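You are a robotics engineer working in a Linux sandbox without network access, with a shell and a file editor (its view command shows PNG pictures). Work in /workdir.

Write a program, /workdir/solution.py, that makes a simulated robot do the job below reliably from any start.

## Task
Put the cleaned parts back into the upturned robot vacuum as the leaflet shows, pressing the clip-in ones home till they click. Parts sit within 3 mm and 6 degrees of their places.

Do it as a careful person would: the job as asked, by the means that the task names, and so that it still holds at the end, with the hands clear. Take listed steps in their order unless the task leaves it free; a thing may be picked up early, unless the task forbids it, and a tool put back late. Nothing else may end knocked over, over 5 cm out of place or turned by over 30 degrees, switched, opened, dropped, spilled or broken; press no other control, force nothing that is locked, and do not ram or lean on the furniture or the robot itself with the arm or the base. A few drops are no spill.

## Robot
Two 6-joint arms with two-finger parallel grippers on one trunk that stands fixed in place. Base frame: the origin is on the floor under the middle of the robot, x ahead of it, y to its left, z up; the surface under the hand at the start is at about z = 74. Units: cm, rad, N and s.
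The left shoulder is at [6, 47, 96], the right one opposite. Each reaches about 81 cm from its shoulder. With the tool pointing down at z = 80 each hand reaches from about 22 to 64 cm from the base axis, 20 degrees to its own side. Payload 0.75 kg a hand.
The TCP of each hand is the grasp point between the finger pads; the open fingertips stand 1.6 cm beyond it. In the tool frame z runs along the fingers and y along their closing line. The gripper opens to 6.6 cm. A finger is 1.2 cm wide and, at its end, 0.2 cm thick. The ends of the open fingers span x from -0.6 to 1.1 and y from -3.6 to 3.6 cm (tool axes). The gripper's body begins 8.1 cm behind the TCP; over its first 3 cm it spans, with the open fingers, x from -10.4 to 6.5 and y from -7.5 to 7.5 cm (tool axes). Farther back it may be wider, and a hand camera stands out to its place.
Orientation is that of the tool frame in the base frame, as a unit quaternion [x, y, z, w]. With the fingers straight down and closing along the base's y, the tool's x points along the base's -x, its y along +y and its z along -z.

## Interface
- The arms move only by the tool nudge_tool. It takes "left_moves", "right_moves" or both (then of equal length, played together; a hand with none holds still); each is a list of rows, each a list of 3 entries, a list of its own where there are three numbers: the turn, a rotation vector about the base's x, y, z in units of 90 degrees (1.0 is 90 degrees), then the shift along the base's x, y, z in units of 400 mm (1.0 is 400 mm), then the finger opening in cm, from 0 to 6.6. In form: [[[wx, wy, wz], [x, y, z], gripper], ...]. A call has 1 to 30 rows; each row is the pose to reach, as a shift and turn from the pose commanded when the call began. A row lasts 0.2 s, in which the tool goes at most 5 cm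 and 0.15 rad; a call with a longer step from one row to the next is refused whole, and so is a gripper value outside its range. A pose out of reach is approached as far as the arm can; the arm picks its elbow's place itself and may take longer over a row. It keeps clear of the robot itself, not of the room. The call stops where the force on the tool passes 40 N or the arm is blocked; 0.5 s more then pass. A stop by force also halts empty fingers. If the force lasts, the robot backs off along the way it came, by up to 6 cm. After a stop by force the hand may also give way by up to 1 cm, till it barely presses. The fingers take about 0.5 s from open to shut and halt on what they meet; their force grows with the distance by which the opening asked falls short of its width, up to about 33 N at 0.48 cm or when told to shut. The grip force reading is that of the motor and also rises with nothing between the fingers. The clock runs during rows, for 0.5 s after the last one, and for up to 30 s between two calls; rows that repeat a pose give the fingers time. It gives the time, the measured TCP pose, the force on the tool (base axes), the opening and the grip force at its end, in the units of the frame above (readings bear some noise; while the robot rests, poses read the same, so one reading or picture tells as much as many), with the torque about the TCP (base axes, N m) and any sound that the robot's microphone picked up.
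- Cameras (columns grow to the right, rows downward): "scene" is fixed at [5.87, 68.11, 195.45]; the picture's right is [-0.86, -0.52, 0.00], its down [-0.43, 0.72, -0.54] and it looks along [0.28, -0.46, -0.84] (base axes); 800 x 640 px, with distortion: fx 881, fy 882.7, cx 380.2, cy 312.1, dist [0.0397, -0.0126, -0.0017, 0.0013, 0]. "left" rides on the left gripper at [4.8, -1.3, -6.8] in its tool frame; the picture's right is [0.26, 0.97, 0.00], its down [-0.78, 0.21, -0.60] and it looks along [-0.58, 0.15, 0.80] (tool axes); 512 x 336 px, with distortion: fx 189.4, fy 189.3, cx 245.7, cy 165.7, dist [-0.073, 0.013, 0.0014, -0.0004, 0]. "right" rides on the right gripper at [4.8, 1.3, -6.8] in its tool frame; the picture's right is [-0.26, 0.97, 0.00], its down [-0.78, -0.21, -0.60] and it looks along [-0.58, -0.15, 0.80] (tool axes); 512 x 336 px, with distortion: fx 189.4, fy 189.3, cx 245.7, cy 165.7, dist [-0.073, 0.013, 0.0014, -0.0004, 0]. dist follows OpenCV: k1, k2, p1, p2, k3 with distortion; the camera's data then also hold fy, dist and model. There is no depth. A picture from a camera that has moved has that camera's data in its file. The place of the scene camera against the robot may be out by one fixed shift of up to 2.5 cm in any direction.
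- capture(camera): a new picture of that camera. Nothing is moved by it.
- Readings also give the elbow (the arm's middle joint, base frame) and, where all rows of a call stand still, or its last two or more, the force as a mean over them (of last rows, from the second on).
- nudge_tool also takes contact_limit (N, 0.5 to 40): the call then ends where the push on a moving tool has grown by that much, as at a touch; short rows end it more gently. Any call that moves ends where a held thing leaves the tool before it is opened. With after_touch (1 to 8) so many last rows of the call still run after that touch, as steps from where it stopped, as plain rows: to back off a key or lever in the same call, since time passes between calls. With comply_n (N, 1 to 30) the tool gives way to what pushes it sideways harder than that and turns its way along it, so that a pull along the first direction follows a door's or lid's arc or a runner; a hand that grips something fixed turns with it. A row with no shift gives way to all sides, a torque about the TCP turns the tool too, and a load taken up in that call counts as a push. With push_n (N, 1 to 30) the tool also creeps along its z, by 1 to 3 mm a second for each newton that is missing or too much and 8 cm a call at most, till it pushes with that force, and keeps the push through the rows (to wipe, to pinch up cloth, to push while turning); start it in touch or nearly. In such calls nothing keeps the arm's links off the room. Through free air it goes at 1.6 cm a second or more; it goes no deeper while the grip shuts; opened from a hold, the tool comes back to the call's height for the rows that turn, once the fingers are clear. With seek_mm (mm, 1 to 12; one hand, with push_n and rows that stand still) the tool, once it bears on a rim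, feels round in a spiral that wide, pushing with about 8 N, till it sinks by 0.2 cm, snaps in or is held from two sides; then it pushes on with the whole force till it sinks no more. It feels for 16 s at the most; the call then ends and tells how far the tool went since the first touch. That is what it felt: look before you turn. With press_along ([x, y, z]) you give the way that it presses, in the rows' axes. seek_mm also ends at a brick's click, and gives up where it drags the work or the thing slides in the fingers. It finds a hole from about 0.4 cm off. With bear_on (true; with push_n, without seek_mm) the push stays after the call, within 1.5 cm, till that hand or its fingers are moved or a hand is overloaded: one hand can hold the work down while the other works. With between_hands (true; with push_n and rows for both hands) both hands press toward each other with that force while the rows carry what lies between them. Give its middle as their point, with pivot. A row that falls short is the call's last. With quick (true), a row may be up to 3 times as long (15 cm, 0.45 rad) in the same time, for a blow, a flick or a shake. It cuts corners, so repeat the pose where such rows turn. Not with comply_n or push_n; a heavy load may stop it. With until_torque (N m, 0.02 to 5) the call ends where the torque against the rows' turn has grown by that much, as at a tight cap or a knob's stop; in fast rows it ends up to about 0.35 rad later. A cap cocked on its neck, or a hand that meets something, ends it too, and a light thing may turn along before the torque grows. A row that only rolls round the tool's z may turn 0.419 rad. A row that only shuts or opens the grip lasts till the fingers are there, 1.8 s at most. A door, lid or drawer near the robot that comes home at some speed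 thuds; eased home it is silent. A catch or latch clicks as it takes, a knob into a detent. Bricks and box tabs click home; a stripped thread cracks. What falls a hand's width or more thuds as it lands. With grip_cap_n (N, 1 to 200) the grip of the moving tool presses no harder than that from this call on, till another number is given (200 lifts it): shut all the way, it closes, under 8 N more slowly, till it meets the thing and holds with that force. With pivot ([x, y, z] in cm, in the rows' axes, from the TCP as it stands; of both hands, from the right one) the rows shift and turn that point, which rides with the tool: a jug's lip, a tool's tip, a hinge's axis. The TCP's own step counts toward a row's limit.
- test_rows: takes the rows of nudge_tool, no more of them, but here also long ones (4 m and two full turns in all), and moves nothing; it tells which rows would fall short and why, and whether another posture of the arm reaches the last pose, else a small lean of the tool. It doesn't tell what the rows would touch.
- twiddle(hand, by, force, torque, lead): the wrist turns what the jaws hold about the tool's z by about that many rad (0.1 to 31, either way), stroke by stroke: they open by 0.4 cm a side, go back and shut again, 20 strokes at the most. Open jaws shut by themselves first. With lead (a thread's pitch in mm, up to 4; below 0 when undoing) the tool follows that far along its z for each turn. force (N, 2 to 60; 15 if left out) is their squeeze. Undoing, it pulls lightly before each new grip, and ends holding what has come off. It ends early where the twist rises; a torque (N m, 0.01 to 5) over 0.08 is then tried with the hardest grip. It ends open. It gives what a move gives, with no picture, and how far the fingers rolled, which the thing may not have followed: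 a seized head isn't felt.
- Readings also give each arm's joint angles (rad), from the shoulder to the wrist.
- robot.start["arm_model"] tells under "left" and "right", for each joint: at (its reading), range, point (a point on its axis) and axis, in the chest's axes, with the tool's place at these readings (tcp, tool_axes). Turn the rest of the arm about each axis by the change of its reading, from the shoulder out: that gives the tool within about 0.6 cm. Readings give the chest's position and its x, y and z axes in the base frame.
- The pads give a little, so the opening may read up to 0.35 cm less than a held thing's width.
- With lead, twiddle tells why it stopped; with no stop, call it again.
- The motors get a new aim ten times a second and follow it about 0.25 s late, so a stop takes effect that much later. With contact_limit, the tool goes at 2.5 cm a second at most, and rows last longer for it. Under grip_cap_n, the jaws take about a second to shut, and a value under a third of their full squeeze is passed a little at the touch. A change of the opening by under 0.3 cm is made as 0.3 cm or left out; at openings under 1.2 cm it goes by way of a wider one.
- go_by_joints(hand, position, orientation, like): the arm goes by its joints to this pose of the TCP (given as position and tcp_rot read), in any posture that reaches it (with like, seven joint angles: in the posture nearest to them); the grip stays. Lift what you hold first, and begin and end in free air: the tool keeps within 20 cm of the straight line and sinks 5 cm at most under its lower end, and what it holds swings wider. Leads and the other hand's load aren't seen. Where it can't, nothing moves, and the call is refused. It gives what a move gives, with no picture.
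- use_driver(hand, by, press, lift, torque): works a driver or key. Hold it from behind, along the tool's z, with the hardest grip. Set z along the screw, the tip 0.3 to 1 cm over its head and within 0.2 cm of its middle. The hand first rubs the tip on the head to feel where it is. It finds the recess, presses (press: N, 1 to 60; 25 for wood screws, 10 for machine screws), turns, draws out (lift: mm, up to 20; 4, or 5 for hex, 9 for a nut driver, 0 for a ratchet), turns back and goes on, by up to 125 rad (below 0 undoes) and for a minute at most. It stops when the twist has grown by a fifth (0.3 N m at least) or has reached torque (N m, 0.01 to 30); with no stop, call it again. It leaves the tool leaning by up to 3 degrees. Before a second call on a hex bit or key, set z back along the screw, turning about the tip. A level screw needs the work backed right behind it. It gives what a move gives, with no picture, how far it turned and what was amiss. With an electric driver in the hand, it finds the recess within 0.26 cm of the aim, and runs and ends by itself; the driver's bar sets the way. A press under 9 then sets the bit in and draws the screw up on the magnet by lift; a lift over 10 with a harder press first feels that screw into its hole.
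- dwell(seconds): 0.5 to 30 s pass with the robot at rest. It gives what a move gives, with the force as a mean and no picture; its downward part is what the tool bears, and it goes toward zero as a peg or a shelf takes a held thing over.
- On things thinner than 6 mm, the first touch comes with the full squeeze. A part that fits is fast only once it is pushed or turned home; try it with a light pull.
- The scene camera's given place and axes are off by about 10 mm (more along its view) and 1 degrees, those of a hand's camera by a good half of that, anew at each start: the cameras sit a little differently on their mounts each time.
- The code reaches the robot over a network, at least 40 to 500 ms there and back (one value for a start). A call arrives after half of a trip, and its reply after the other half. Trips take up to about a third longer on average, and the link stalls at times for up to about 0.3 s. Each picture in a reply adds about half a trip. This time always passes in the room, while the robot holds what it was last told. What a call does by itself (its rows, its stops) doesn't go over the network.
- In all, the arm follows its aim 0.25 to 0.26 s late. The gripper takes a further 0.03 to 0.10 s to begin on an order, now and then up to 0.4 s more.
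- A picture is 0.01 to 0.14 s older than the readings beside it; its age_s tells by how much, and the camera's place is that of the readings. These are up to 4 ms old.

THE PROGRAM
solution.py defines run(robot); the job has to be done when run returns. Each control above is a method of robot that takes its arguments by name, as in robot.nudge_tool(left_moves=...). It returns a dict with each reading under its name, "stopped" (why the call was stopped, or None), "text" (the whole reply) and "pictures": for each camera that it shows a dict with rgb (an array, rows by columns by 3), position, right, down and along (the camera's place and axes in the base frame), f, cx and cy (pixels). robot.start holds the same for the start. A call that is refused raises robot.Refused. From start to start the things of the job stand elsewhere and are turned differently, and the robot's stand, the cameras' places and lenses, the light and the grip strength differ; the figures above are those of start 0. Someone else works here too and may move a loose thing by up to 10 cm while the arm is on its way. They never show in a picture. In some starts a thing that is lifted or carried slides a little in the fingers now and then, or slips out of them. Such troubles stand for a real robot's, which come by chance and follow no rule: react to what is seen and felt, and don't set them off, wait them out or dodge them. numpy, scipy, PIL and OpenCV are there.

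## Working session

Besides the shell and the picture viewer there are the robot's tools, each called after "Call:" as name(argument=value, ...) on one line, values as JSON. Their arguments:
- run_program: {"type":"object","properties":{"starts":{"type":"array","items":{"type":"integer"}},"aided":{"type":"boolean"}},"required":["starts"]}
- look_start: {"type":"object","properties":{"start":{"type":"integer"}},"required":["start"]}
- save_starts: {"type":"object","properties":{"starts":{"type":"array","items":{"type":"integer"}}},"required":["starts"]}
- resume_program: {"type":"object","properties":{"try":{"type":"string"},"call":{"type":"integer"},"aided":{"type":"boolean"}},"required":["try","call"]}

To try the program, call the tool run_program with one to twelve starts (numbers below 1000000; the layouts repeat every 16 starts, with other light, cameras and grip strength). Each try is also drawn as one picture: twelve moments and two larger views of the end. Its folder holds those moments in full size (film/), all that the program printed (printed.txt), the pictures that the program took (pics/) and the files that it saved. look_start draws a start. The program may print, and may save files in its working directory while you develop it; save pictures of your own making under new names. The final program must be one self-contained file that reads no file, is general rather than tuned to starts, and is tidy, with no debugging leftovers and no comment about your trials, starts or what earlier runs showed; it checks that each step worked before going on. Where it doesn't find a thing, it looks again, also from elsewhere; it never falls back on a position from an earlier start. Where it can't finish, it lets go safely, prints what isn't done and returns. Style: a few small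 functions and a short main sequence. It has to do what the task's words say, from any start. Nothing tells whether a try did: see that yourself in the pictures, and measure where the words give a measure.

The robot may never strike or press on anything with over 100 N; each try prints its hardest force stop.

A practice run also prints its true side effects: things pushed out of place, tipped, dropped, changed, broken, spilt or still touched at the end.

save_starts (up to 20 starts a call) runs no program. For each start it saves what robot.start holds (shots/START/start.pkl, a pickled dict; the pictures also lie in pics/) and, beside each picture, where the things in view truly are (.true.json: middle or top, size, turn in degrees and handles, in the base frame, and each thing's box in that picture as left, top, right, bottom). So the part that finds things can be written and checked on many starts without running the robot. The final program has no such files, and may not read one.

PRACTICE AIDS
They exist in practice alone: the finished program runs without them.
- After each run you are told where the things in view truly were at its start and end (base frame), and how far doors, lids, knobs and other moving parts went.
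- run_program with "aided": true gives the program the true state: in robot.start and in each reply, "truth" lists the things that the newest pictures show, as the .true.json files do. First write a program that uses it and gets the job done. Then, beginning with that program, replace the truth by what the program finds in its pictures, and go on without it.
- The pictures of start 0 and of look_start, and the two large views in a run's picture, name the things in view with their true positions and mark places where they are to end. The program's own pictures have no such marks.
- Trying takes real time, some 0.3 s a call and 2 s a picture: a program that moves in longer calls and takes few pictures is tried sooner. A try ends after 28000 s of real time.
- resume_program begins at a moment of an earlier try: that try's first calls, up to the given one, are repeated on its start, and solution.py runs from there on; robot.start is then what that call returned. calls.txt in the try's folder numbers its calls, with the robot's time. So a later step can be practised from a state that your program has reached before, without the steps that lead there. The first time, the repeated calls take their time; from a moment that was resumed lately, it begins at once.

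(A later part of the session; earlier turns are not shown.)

```bash
cd /workdir && ls && ls dev runs && cat dev/base0.py
```

```text
dev
pics
runs
shots
solution.py
start0
dev:
an1.py
an2.py
ba.py
base0.py
fing.pkl
fitarm.py
fitfing.py
fitfing2.py
fitfing3.py
fitvac.py
show.py
v0.py
vac.pkl

runs:
002_start1
003_start0
004_start8
005_start1
005_start6
006_start0
import numpy as np, pickle, time
from scipy.spatial.transform import Rotation as Rot
np.set_printoptions(precision=3, suppress=True, linewidth=200)
LOG=[]; SEEN=set()
CAM={'left':(np.array([4.8,-1.3,-6.8]),np.array([[0.26,0.97,0],[-0.78,0.21,-0.6],[-0.58,0.15,0.8]]).T),
     'right':(np.array([4.8,1.3,-6.8]),np.array([[-0.26,0.97,0],[-0.78,-0.21,-0.6],[-0.58,-0.15,0.8]]).T)}
SH={'left':np.array([6,47,96.]),'right':np.array([6,-47,96.])}
DOWN=np.diag([-1.,1,-1])
def rz(a): return Rot.from_euler('z',a,degrees=True).as_matrix()
def ry(a): return Rot.from_euler('y',a,degrees=True).as_matrix()
def rx(a): return Rot.from_euler('x',a,degrees=True).as_matrix()
class Arm:
    def __init__(s,robot,side):
        s.robot=robot; s.side=side; s.take(robot.start); s.cp=s.p.copy(); s.cR=s.R.copy(); s.g=6.6
    def take(s,r):
        s.r=r; s.p=np.array(r[s.side+'_position']); s.R=Rot.from_quat(r[s.side+'_tcp_rot']).as_matrix()
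    def go(s,p=None,R=None,g=None,step=3.,astep=0.12,hold=0,tag='',**kw):
        p=s.cp if p is None else np.array(p,float); R=s.cR if R is None else R
        if g is not None: s.g=g
        while True:
            d=p-s.cp; w=Rot.from_matrix(R@s.cR.T).as_rotvec()
            n=max(1,int(np.ceil(max(np.linalg.norm(d)/step,np.linalg.norm(w)/astep))))
            m=min(n,30-hold)
            rows=[[list(w*k/n/(np.pi/2)),list(d*k/n/40),s.g] for k in range(1,m+1)]
            if m==n: rows+=[rows[-1]]*hold
            t0=time.time()
            r=s.robot.nudge_tool(**{s.side+'_moves':rows},**kw)
            s.cp=s.cp+d*m/n; s.cR=Rot.from_rotvec(w*m/n).as_matrix()@s.cR
            s.take(r)
            LOG.append(dict(kind='move',tag=tag,side=s.side,cp=s.cp.copy(),cR=s.cR.copy(),r=r,dt=time.time()-t0))
            print(tag,s.side,'t',r['t'],'cmd',s.cp,'err',s.p-s.cp,'rot',Rot.from_matrix(s.R@s.cR.T).as_rotvec(degrees=True),'F',r[s.side+'_ft_force'],'stop',r['stopped'],list(r.get('pictures',{})),'%.1fs'%(time.time()-t0))
            if m==n or r['stopped']: return r
    def shot(s,tag='',cam=None):
        t0=time.time()
        r=s.robot.capture(camera=cam or s.side)
        LOG.append(dict(kind='shot',tag=tag,side=s.side,cam=cam or s.side,cp=s.cp.copy(),cR=s.cR.copy(),r=r,dt=time.time()-t0))
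        return r
    def view(s,target,R,dist,tag=''):
        c,C=CAM[s.side]
        s.go(np.array(target)-R@C[:,2]*dist-R@c,R,tag=tag)
        return s.shot(tag)
def save():
    pickle.dump(LOG,open('log.pkl','wb'))
L1,L2,L3,BEND=30.58,30.0,19.97,0.196
def Rz(a): c,s=np.cos(a),np.sin(a); return np.array([[c,-s,0],[s,c,0],[0,0,1.]])
def Ry(a): c,s=np.cos(a),np.sin(a); return np.array([[c,0,s],[0,1.,0],[-s,0,c]])
def fk(side,q):
    s=1 if side=='right' else -1
    q0,q1,q3,q4,q5,q6=q
    B=Rz(s*q0); a1=q1+BEND; a2=q1+q3
    W=SH[side]+B@np.array([L1*np.sin(a1)+L2*np.sin(a2),0,L1*np.cos(a1)+L2*np.cos(a2)])
    R=B@Ry(a2)@Rz(s*q4)@Ry(q5)@Rz(s*q6)
    return W+L3*R[:,2],R
def ik(side,p,R,maxr=60.0):
    s=1 if side=='right' else -1
    w=p-L3*R[:,2]-SH[side]; d=np.linalg.norm(w)
    if d>maxr or d<14: return None
    th=np.arctan2(w[1],w[0]); el=np.arctan2(np.hypot(w[0],w[1]),w[2])
    a1=el-np.arccos((L1**2+d*d-L2**2)/(2*L1*d)); a2=el+np.arccos((L2**2+d*d-L1**2)/(2*L2*d))
    M=(Rz(th)@Ry(a2)).T@R
    q5=np.arccos(np.clip(M[2,2],-1,1)); q4=np.arctan2(M[1,2],M[0,2]); q6=np.arctan2(M[2,1],-M[2,0])
    q=np.array([s*th,a1-BEND,a2-a1+BEND,s*q4,q5,s*q6])
    if q[1]<-1.7 or q[1]>1.2 or q5>2.15 or q5<0.3 or abs(q4)>1.5 or abs(q6)>2.95: return None
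    return q
def joints(r,side): return np.delete(np.array(r[side+'_joint angles']),2)
def arm_goj(s,p,R,g=None,tag='',zmin=0):
    """joint-space interpolation"""
    if g is not None: s.g=g
    q0=ik(s.side,s.cp,s.cR,61); q1=ik(s.side,np.array(p,float),R)
    if q1 is None or q0 is None: print(tag,'unreachable',q0 is None); return None
    n=2
    while True:
        P=[fk(s.side,q0+(q1-q0)*k/n) for k in range(n+1)]
        P=[(np.array([a[0],a[1],max(a[2],min(zmin,s.cp[2],p[2]))]),b) for a,b in P]
        if all(np.linalg.norm(a[0]-b[0])<3.5 and Rot.from_matrix(a[1]@b[1].T).magnitude()<0.135 for a,b in zip(P,P[1:])): break
        n+=1
    P=P[1:]+[P[-1]]*2
    sub=P[::3]+[P[-1]]
    if all(Rot.from_matrix(b@s.cR.T).magnitude()<3.1 for a,b in sub):
        t=s.robot.test_rows(**{s.side+'_moves':[[list(Rot.from_matrix(b@s.cR.T).as_rotvec()/(np.pi/2)),list((a-s.cp)/40),s.g] for a,b in sub[:30]]})
        if t['text'] not in SEEN: SEEN.add(t['text']); print(tag,'TEST',t['text'],list(t))
        if 'short by' in t['text']: return None
    for i in range(0,len(P),30):
        ch=P[i:i+30]
        acc=[]; 
        for a,b in ch:
            if Rot.from_matrix(b@s.cR.T).magnitude()>2.9: break
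            acc.append((a,b))
        for part in (acc,ch[len(acc):]):
            if not part: continue
            rows=[[list(Rot.from_matrix(b@s.cR.T).as_rotvec()/(np.pi/2)),list((a-s.cp)/40),s.g] for a,b in part]
            r=s.robot.nudge_tool(**{s.side+'_moves':rows}); s.cp,s.cR=part[-1]; s.take(r)
            LOG.append(dict(kind='move',tag=tag,side=s.side,cp=s.cp.copy(),cR=s.cR.copy(),r=r))
            odd=[k+str(r[k]) for k in r if 'reach' in k or 'short' in k or 'sound' in k]
            if r['stopped'] or odd: print(tag,r['stopped'],odd); s.cp,s.cR=s.p.copy(),s.R.copy(); return None
    return r
Arm.goj=arm_goj

def pose_for(side,target,yaw,tilt,dist,pix=(0,-0.25)):
    R=rz(yaw)@ry(tilt)@DOWN
    c,C=CAM[side]; d=C@np.array([pix[0],pix[1],1]); d/=np.linalg.norm(d)
    return np.array(target)-R@d*dist-R@c,R
```

```bash
cd /workdir && cat dev/v0.py
```

```text
import cv2
import numpy as np
from scipy.spatial.transform import Rotation

X, Y, Z = np.eye(3)

def unit(v):
    return v / (np.linalg.norm(v, axis=-1, keepdims=True) + 1e-12)

def pose(at=(0, 0, 0), turn=np.eye(3)):
    T = np.eye(4)
    T[:3, :3], T[:3, 3] = turn, at
    return T

def spin(axis, degrees):
    return pose(turn=Rotation.from_rotvec(np.radians(degrees) * unit(np.asarray(axis, float))).as_matrix())

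def inv(T):
    return pose(-T[:3, :3].T @ T[:3, 3], T[:3, :3].T)

def apply(T, points):
    return np.asarray(points) @ T[:3, :3].T + T[:3, 3]

def twist(x):
    return pose(x[:3], Rotation.from_rotvec(x[3:]).as_matrix())

def untwist(T):
    return np.r_[T[:3, 3], Rotation.from_matrix(T[:3, :3]).as_rotvec()]

SOLID, ROUND, MARK = 0, 1, 2
COUNTS = None
def count(n):
    if COUNTS is None: return n
    COUNTS['i'] += 1
    return COUNTS.setdefault(COUNTS['i'], n)

class Shape:
    def __init__(self, step=0.25):
        self.step, self.rows, self.lumps = step, np.zeros((0, 17)), []

    def add(self, points, along, n1, n2, radius, kind, tone, gap):
        cols = [np.broadcast_to(c, points.shape) for c in (points, along, n1, n2)]
        rest = np.tile([radius, kind, tone, gap, self.rows[-1, 16] + 1 if len(self.rows) else 0], (len(points), 1))
        self.rows = np.vstack([self.rows, np.hstack(cols + [rest])])
        return self

    def line(self, a, b, n1, n2, radius=0.0, kind=SOLID, tone=0):
        a, b = np.array(a, float), np.array(b, float)
        length = np.linalg.norm(b - a)
        trim = min(0.12, length / 4)
        n = count(max(1, round((length - 2 * trim) / self.step)))
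        s = trim + (length - 2 * trim) * (np.arange(n)[:, None] + 0.5) / n
        return self.add(a + unit(b - a) * s, unit(b - a), n1, n2, radius, kind, tone, length / n)

    def box(self, x, y, z, radius, tone):
        ends = np.array([x, y, z], float)
        core = ends + [radius, -radius]
        for k in range(3):
            i, j = (k + 1) % 3, (k + 2) % 3
            for si in (0, 1):
                for sj in (0, 1):
                    a = np.zeros((2, 3))
                    a[:, k], a[:, i], a[:, j] = core[k], core[i, si], core[j, sj]
                    self.line(*a, np.eye(3)[i] * (2 * si - 1), np.eye(3)[j] * (2 * sj - 1), radius, SOLID, tone)
        return self.lump(x, y, z, 0.03 + 0.3 * radius)

    def lump(self, x, y, z, shrink=0.0):
        ends = np.array([x, y, z], float)
        self.lumps.append(np.c_[np.r_[-np.eye(3), np.eye(3)], np.r_[-ends[:, 0], ends[:, 1]] - shrink])
        return self

    def ring(self, frame, size, z, radius, kind, tone, face=1):
        n = count(max(12, round(2 * np.pi * size / self.step)))
        a = 2 * np.pi * np.arange(n)[:, None] / n
        u, v, w = frame[:3, :3].T
        out = np.cos(a) * u + np.sin(a) * v
        return self.add(frame[:3, 3] + out * (size - radius) + w * (z - face * radius), np.cross(w, out),
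                        face * w, out, radius, kind, tone, 2 * np.pi * size / n)

    def drum(self, frame, size, z, radius, tone, rims=(0, 1)):
        u, v, w = frame[:3, :3].T
        for end in rims:
            self.ring(frame, size, z[end], radius, SOLID, tone, 2 * end - 1)
        for n1, n2 in ((u, v), (v, -u), (-u, -v), (-v, u)):
            self.line(frame[:3, 3] + w * (z[0] + radius), frame[:3, 3] + w * (z[1] - radius), n1, n2, size, ROUND, tone)
        a = np.arange(12)[:, None] * np.pi / 6
        normals = np.r_[np.cos(a) * u + np.sin(a) * v, [-w, w]]
        far = np.r_[[0.965 * size] * 12, -z[0], z[1]] - 0.03 - 0.3 * radius
        self.lumps.append(np.c_[normals, far + normals @ frame[:3, 3]])
        return self

    def patch(self, x, y, z, tone):
        for k, (u, v) in enumerate(((x, y), (y, x))):
            for side in (0, 1):
                a = np.full((2, 3), float(z))
                a[:, k], a[:, 1 - k] = u, v[side]
                self.line(*a, Z, np.eye(3)[1 - k] * (2 * side - 1), 0, MARK, tone)
        return self

def both(half, middle=0.0):
    return middle - half, middle + half

def hidden(eye, points, lumps, margin=0.0):
    out = np.zeros(len(points), bool)
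    rays = points - eye
    for planes in lumps:
        room = (planes[:, 3] + margin - planes[:, :3] @ eye)[:, None]
        rate = planes[:, :3] @ rays.T
        t = room / np.where(np.abs(rate) < 1e-9, 1e-9, rate)
        enter = np.where(rate < 0, t, 0).max(0)
        leave = np.where(rate >= 0, t, 1).min(0)
        out |= enter < leave
    return out

# tone: (brightness against the table: least, most), (red, blue against green)
DARK, LIGHT, BLUE, RED, GREEN, YELLOW, STEEL, TEAL, ORANGE, WHITE, BLACK, ANY = range(12)

class Picture:
    def __init__(self, data, white=None):
        self.f = np.array([data["f"], data.get("fy", data["f"])])
        self.c, self.dist = np.array([data["cx"], data["cy"]]), np.array(data.get("dist", np.zeros(5)))
        self.place = pose(data["position"], Rotation.from_matrix(np.array([data["right"], data["down"], data["along"]]).T).as_matrix())
        self.raw = data["rgb"]
        rgb = cv2.GaussianBlur(np.asarray(data["rgb"], np.float32), (0, 0), 0.7)
        self.rgb = rgb / np.float32(self.white(rgb) if white is None else white)

    @staticmethod
    def white(rgb):
        px = rgb[::3, ::3].reshape(-1, 3)
        px = px[np.ptp(px, axis=1) < 0.22 * px.max(1)]
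        level = px.mean(1)
        lo, hi = np.percentile(level, [80, 97])
        return np.median(px[(level >= lo) & (level <= hi)], axis=0)

    def project(self, points):
        xy = points[..., :2] / np.maximum(points[..., 2:], 0.3)
        x, y = xy[..., 0], xy[..., 1]
        r2 = np.minimum(x * x + y * y, 3.5)
        k1, k2, p1, p2, k3 = self.dist
        xy = xy * (1 + r2 * (k1 + r2 * (k2 + r2 * k3)))[..., None]
        xy += np.stack([2 * p1 * x * y + p2 * (r2 + 2 * x * x), p1 * (r2 + 2 * y * y) + 2 * p2 * x * y], -1)
        return xy * self.f + self.c

    def inside(self, px, border=3):
        return np.all((px > border) & (px < np.array(self.rgb.shape[1::-1]) - 1 - border), axis=-1)

    def sample(self, px, image=None):
        return cv2.remap(self.rgb if image is None else image, px.astype(np.float32), None, cv2.INTER_LINEAR, borderMode=cv2.BORDER_REPLICATE)

def outline(shape, T, others=()):
    """visible edge points"""
    p, d, n1, n2 = shape.rows[:, :12].reshape(-1, 4, 3).transpose(1, 0, 2)
    radius, kind = shape.rows[:, 12], shape.rows[:, 13]
    eye = inv(T)[:3, 3]
    view = unit(p - eye)
    f1, f2 = (n1 * view).sum(1) < 0, (n2 * view).sum(1) < 0
    out = np.cross(d, p - eye)
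    far = np.linalg.norm(out, axis=1)
    out = unit(out)
    side = np.where((kind == MARK)[:, None], n2, n1 + n2)
    out *= np.where((out * side).sum(1) < 0, -1, 1)[:, None]
    rim = (f1 != f2) & (kind != MARK)
    grown = radius / np.sqrt(np.clip(1 - (radius / (far + 1e-6)) ** 2, 0.3, 1))
    at = p + np.where(rim[:, None], out * grown[:, None], unit(n1 + n2) * radius[:, None])
    keep = np.where(kind == MARK, (n1 * view).sum(1) < -0.15, rim | (f1 & f2 & (kind == SOLID)))
    keep &= apply(T, at)[:, 2] > 1.5
    keep = np.flatnonzero(keep)
    keep = keep[~hidden(eye, at[keep], shape.lumps)]
    for other, place, margin in others:
        to = inv(place)
        keep = keep[~hidden(to[:3, 3], apply(to @ T, at[keep]), other.lumps, margin)]
    return keep, at, out, rim

#        brightness against the table; red and blue less green, over the sum; play of these
TONES = np.array([
    (0.00, 0.45, 0.00, 0.02, 0.10),   # DARK
    (0.30, 1.20, -0.01, 0.03, 0.08),  # LIGHT
    (0.08, 0.80, -0.17, 0.27, 0.14),  # BLUE
    (0.08, 0.80, 0.48, 0.00, 0.16),   # RED
    (0.08, 0.80, -0.25, -0.30, 0.13),  # GREEN
    (0.15, 1.10, 0.08, -0.33, 0.10),  # YELLOW
    (0.08, 0.90, -0.12, 0.07, 0.06),  # STEEL
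    (0.08, 0.80, -0.30, -0.03, 0.10),  # TEAL
    (0.15, 1.00, 0.33, -0.16, 0.12),  # ORANGE
    (0.55, 1.60, 0.00, 0.00, 0.06),   # WHITE
    (0.00, 0.25, 0.00, 0.00, 0.15),   # BLACK
    (0.00, 9.00, 0.00, 0.00, 9.00)])  # ANY

def likeness(rgb, tone):
    least, most, red, blue, play = tone
    total = rgb.sum(-1) + 0.05
    off = np.maximum(np.maximum(least - total / 3, total / 3 - most), 0) / 0.1
    hue = ((rgb[..., 0] - rgb[..., 1]) / total - red) ** 2 + ((rgb[..., 2] - rgb[..., 1]) / total - blue) ** 2
    return np.exp(-0.5 * (off ** 2 + hue / play ** 2))

def probe(picture, shape, T, others, reach):
    keep, at, out, rim = outline(shape, T, others)
    px = picture.project(apply(T, at[keep]))
    ok = picture.inside(px)
    keep, px = keep[ok], px[ok]
    if len(keep) < 4:
        return None
    at, out, rim, rows = at[keep], out[keep], rim[keep], shape.rows[keep]
    along = picture.project(apply(T, at + 0.01 * rows[:, 3:6])) - px
    share = np.minimum(1, np.linalg.norm(along, axis=1) * 100 * rows[:, 15] / 4)
    along = unit(along)
    normal = along[:, ::-1] * [1, -1]
    normal *= np.sign(((picture.project(apply(T, at + 0.01 * out)) - px) * normal).sum(1))[:, None]
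    steps = np.arange(-reach - 2, reach + 3)
    grid = px[:, None] + steps[:, None] * normal[:, None]
    rgb = sum(picture.sample(grid + k * along[:, None]) for k in (-1.3, 0, 1.3)) / 3
    jump = np.linalg.norm(rgb[:, 2:] - rgb[:, :-2], axis=2)
    a, b, c = jump[:, :-2], jump[:, 1:-1], jump[:, 2:]
    where = steps[2:-2] + np.clip(0.5 * (a - c) / np.minimum(a - 2 * b + c, -1e-6), -0.5, 0.5)
    inner, outer = rgb[:, :-4], rgb[:, 4:]
    contrast = b / (0.1 + (inner + outer).mean(2) / 2)
    score = (b >= a) * (b > c) * contrast ** 2 / (contrast ** 2 + 0.15 ** 2) * picture.inside(grid[:, 2:-2], 1)
    tone = TONES[rows[:, 14].astype(int)].T[:, :, None]
    own, beyond = likeness(inner, tone), likeness(outer, tone)
    darker = np.where(inner.sum(2) < outer.sum(2), 1, 0.15)
    grey = np.isin(rows[:, 14], (DARK, BLACK))[:, None]
    kind = np.where(rim | (rows[:, 13] == MARK), 1, 0)[:, None]
    score *= np.where(kind, own * np.where(grey, darker, 1 - 0.6 * beyond), 0.5 * own * beyond)
    cam = apply(T, at)
    slope = np.stack([((picture.project(cam + 0.001 * e) - px) * normal).sum(1) for e in np.eye(3)], 1) / 0.001 @ T[:3, :3]
    return dict(J=np.c_[slope, np.cross(at, slope)], where=where, score=score, share=share * np.where(kind[:, 0], 1, 0.5), keep=keep, px=px, normal=normal, at=at)

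def choose(found, guess, width):
    weight = found["score"] * np.exp(-0.5 * ((found["where"] - guess[:, None]) / width) ** 2)
    best = weight.argmax(1)[:, None]
    return np.take_along_axis(found["where"], best, 1)[:, 0], np.take_along_axis(weight, best, 1)[:, 0] * found["share"]

def refine(picture, shape, T0, info, others=(), reaches=(10, 5, 3, 2), start=None):
    T = T0 if start is None else start
    for reach in reaches:
        found = probe(picture, shape, T, others, reach)
        if found is None:
            return T0, 0.0, None
        J, x, off = found["J"], np.zeros(6), untwist(inv(T0) @ T)
        for width in np.array([0.6, 0.45, 0.35, 0.3]) * reach + 0.2:
            where, weight = choose(found, J @ x, width)
            H = (J.T * weight) @ J / 0.7 ** 2
            x = np.linalg.solve(H + info, (J.T * weight) @ where / 0.7 ** 2 - info @ off)
        T = T @ twist(x)
    found["hit"], found["weight"], found["H"] = where, weight, H
    found["res"] = where - J @ x
    return T, choose(found, J @ x, 1.0)[1].sum() / found["share"].sum(), found

def loose(shift, turn):
    return np.diag(1 / np.r_[np.broadcast_to(shift, 3), np.radians(np.broadcast_to(turn, 3))] ** 2)

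def edge_maps(picture, spread):
    gx, gy = (cv2.Sobel(picture.rgb, cv2.CV_32F, i, 1 - i, scale=0.25) for i in (1, 0))
    level = 0.1 + cv2.blur(picture.rgb, (5, 5)).mean(2)
    maps = []
    for a in np.arange(8) * np.pi / 8:
        across, lengthwise = (np.linalg.norm(gx * np.cos(b) + gy * np.sin(b), axis=2) / level for b in (a, a + np.pi / 2))
        c = np.maximum(across - 2 * lengthwise, 0)
        m = cv2.dilate((c * c / (c * c + 0.12 ** 2)).astype(np.float32), np.ones((spread, spread)))
        maps.append(cv2.GaussianBlur(m, (0, 0), spread / 2.5))
    return np.array(maps)

def sweep(picture, shape, T, others, span, turns, step, spread=3):
    """best shifts and turns in the shape's own plane"""
    maps = edge_maps(picture, spread)
    g = np.arange(-span, span + step / 2, step)
    shifts = np.stack(np.meshgrid(g, g, [0]), -1).reshape(-1, 3)
    best = []
    for turn in turns:
        U = T @ spin(Z, turn)
        keep, at, _, rim = outline(shape, U, others)
        keep = keep[picture.inside(picture.project(apply(U, at[keep])))]
        keep = keep[::max(1, len(keep) // 150)]
        if len(keep) < 4:
            continue
        cam = apply(U, at[keep])
        d = picture.project(apply(U, at[keep] + 0.01 * shape.rows[keep, 3:6])) - picture.project(cam)
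        bins = np.round(np.arctan2(d[:, 0], -d[:, 1]) * 8 / np.pi).astype(int) % 8
        px = np.round(picture.project(cam + (shifts @ T[:3, :3].T)[:, None])).astype(int)
        score = maps[bins, px[..., 1].clip(0, maps.shape[1] - 1), px[..., 0].clip(0, maps.shape[2] - 1)].mean(1)
        best.append((score.max(), T @ pose(shifts[score.argmax()]) @ spin(Z, turn)))
    return [U for _, U in sorted(best, key=lambda b: -b[0])]
```

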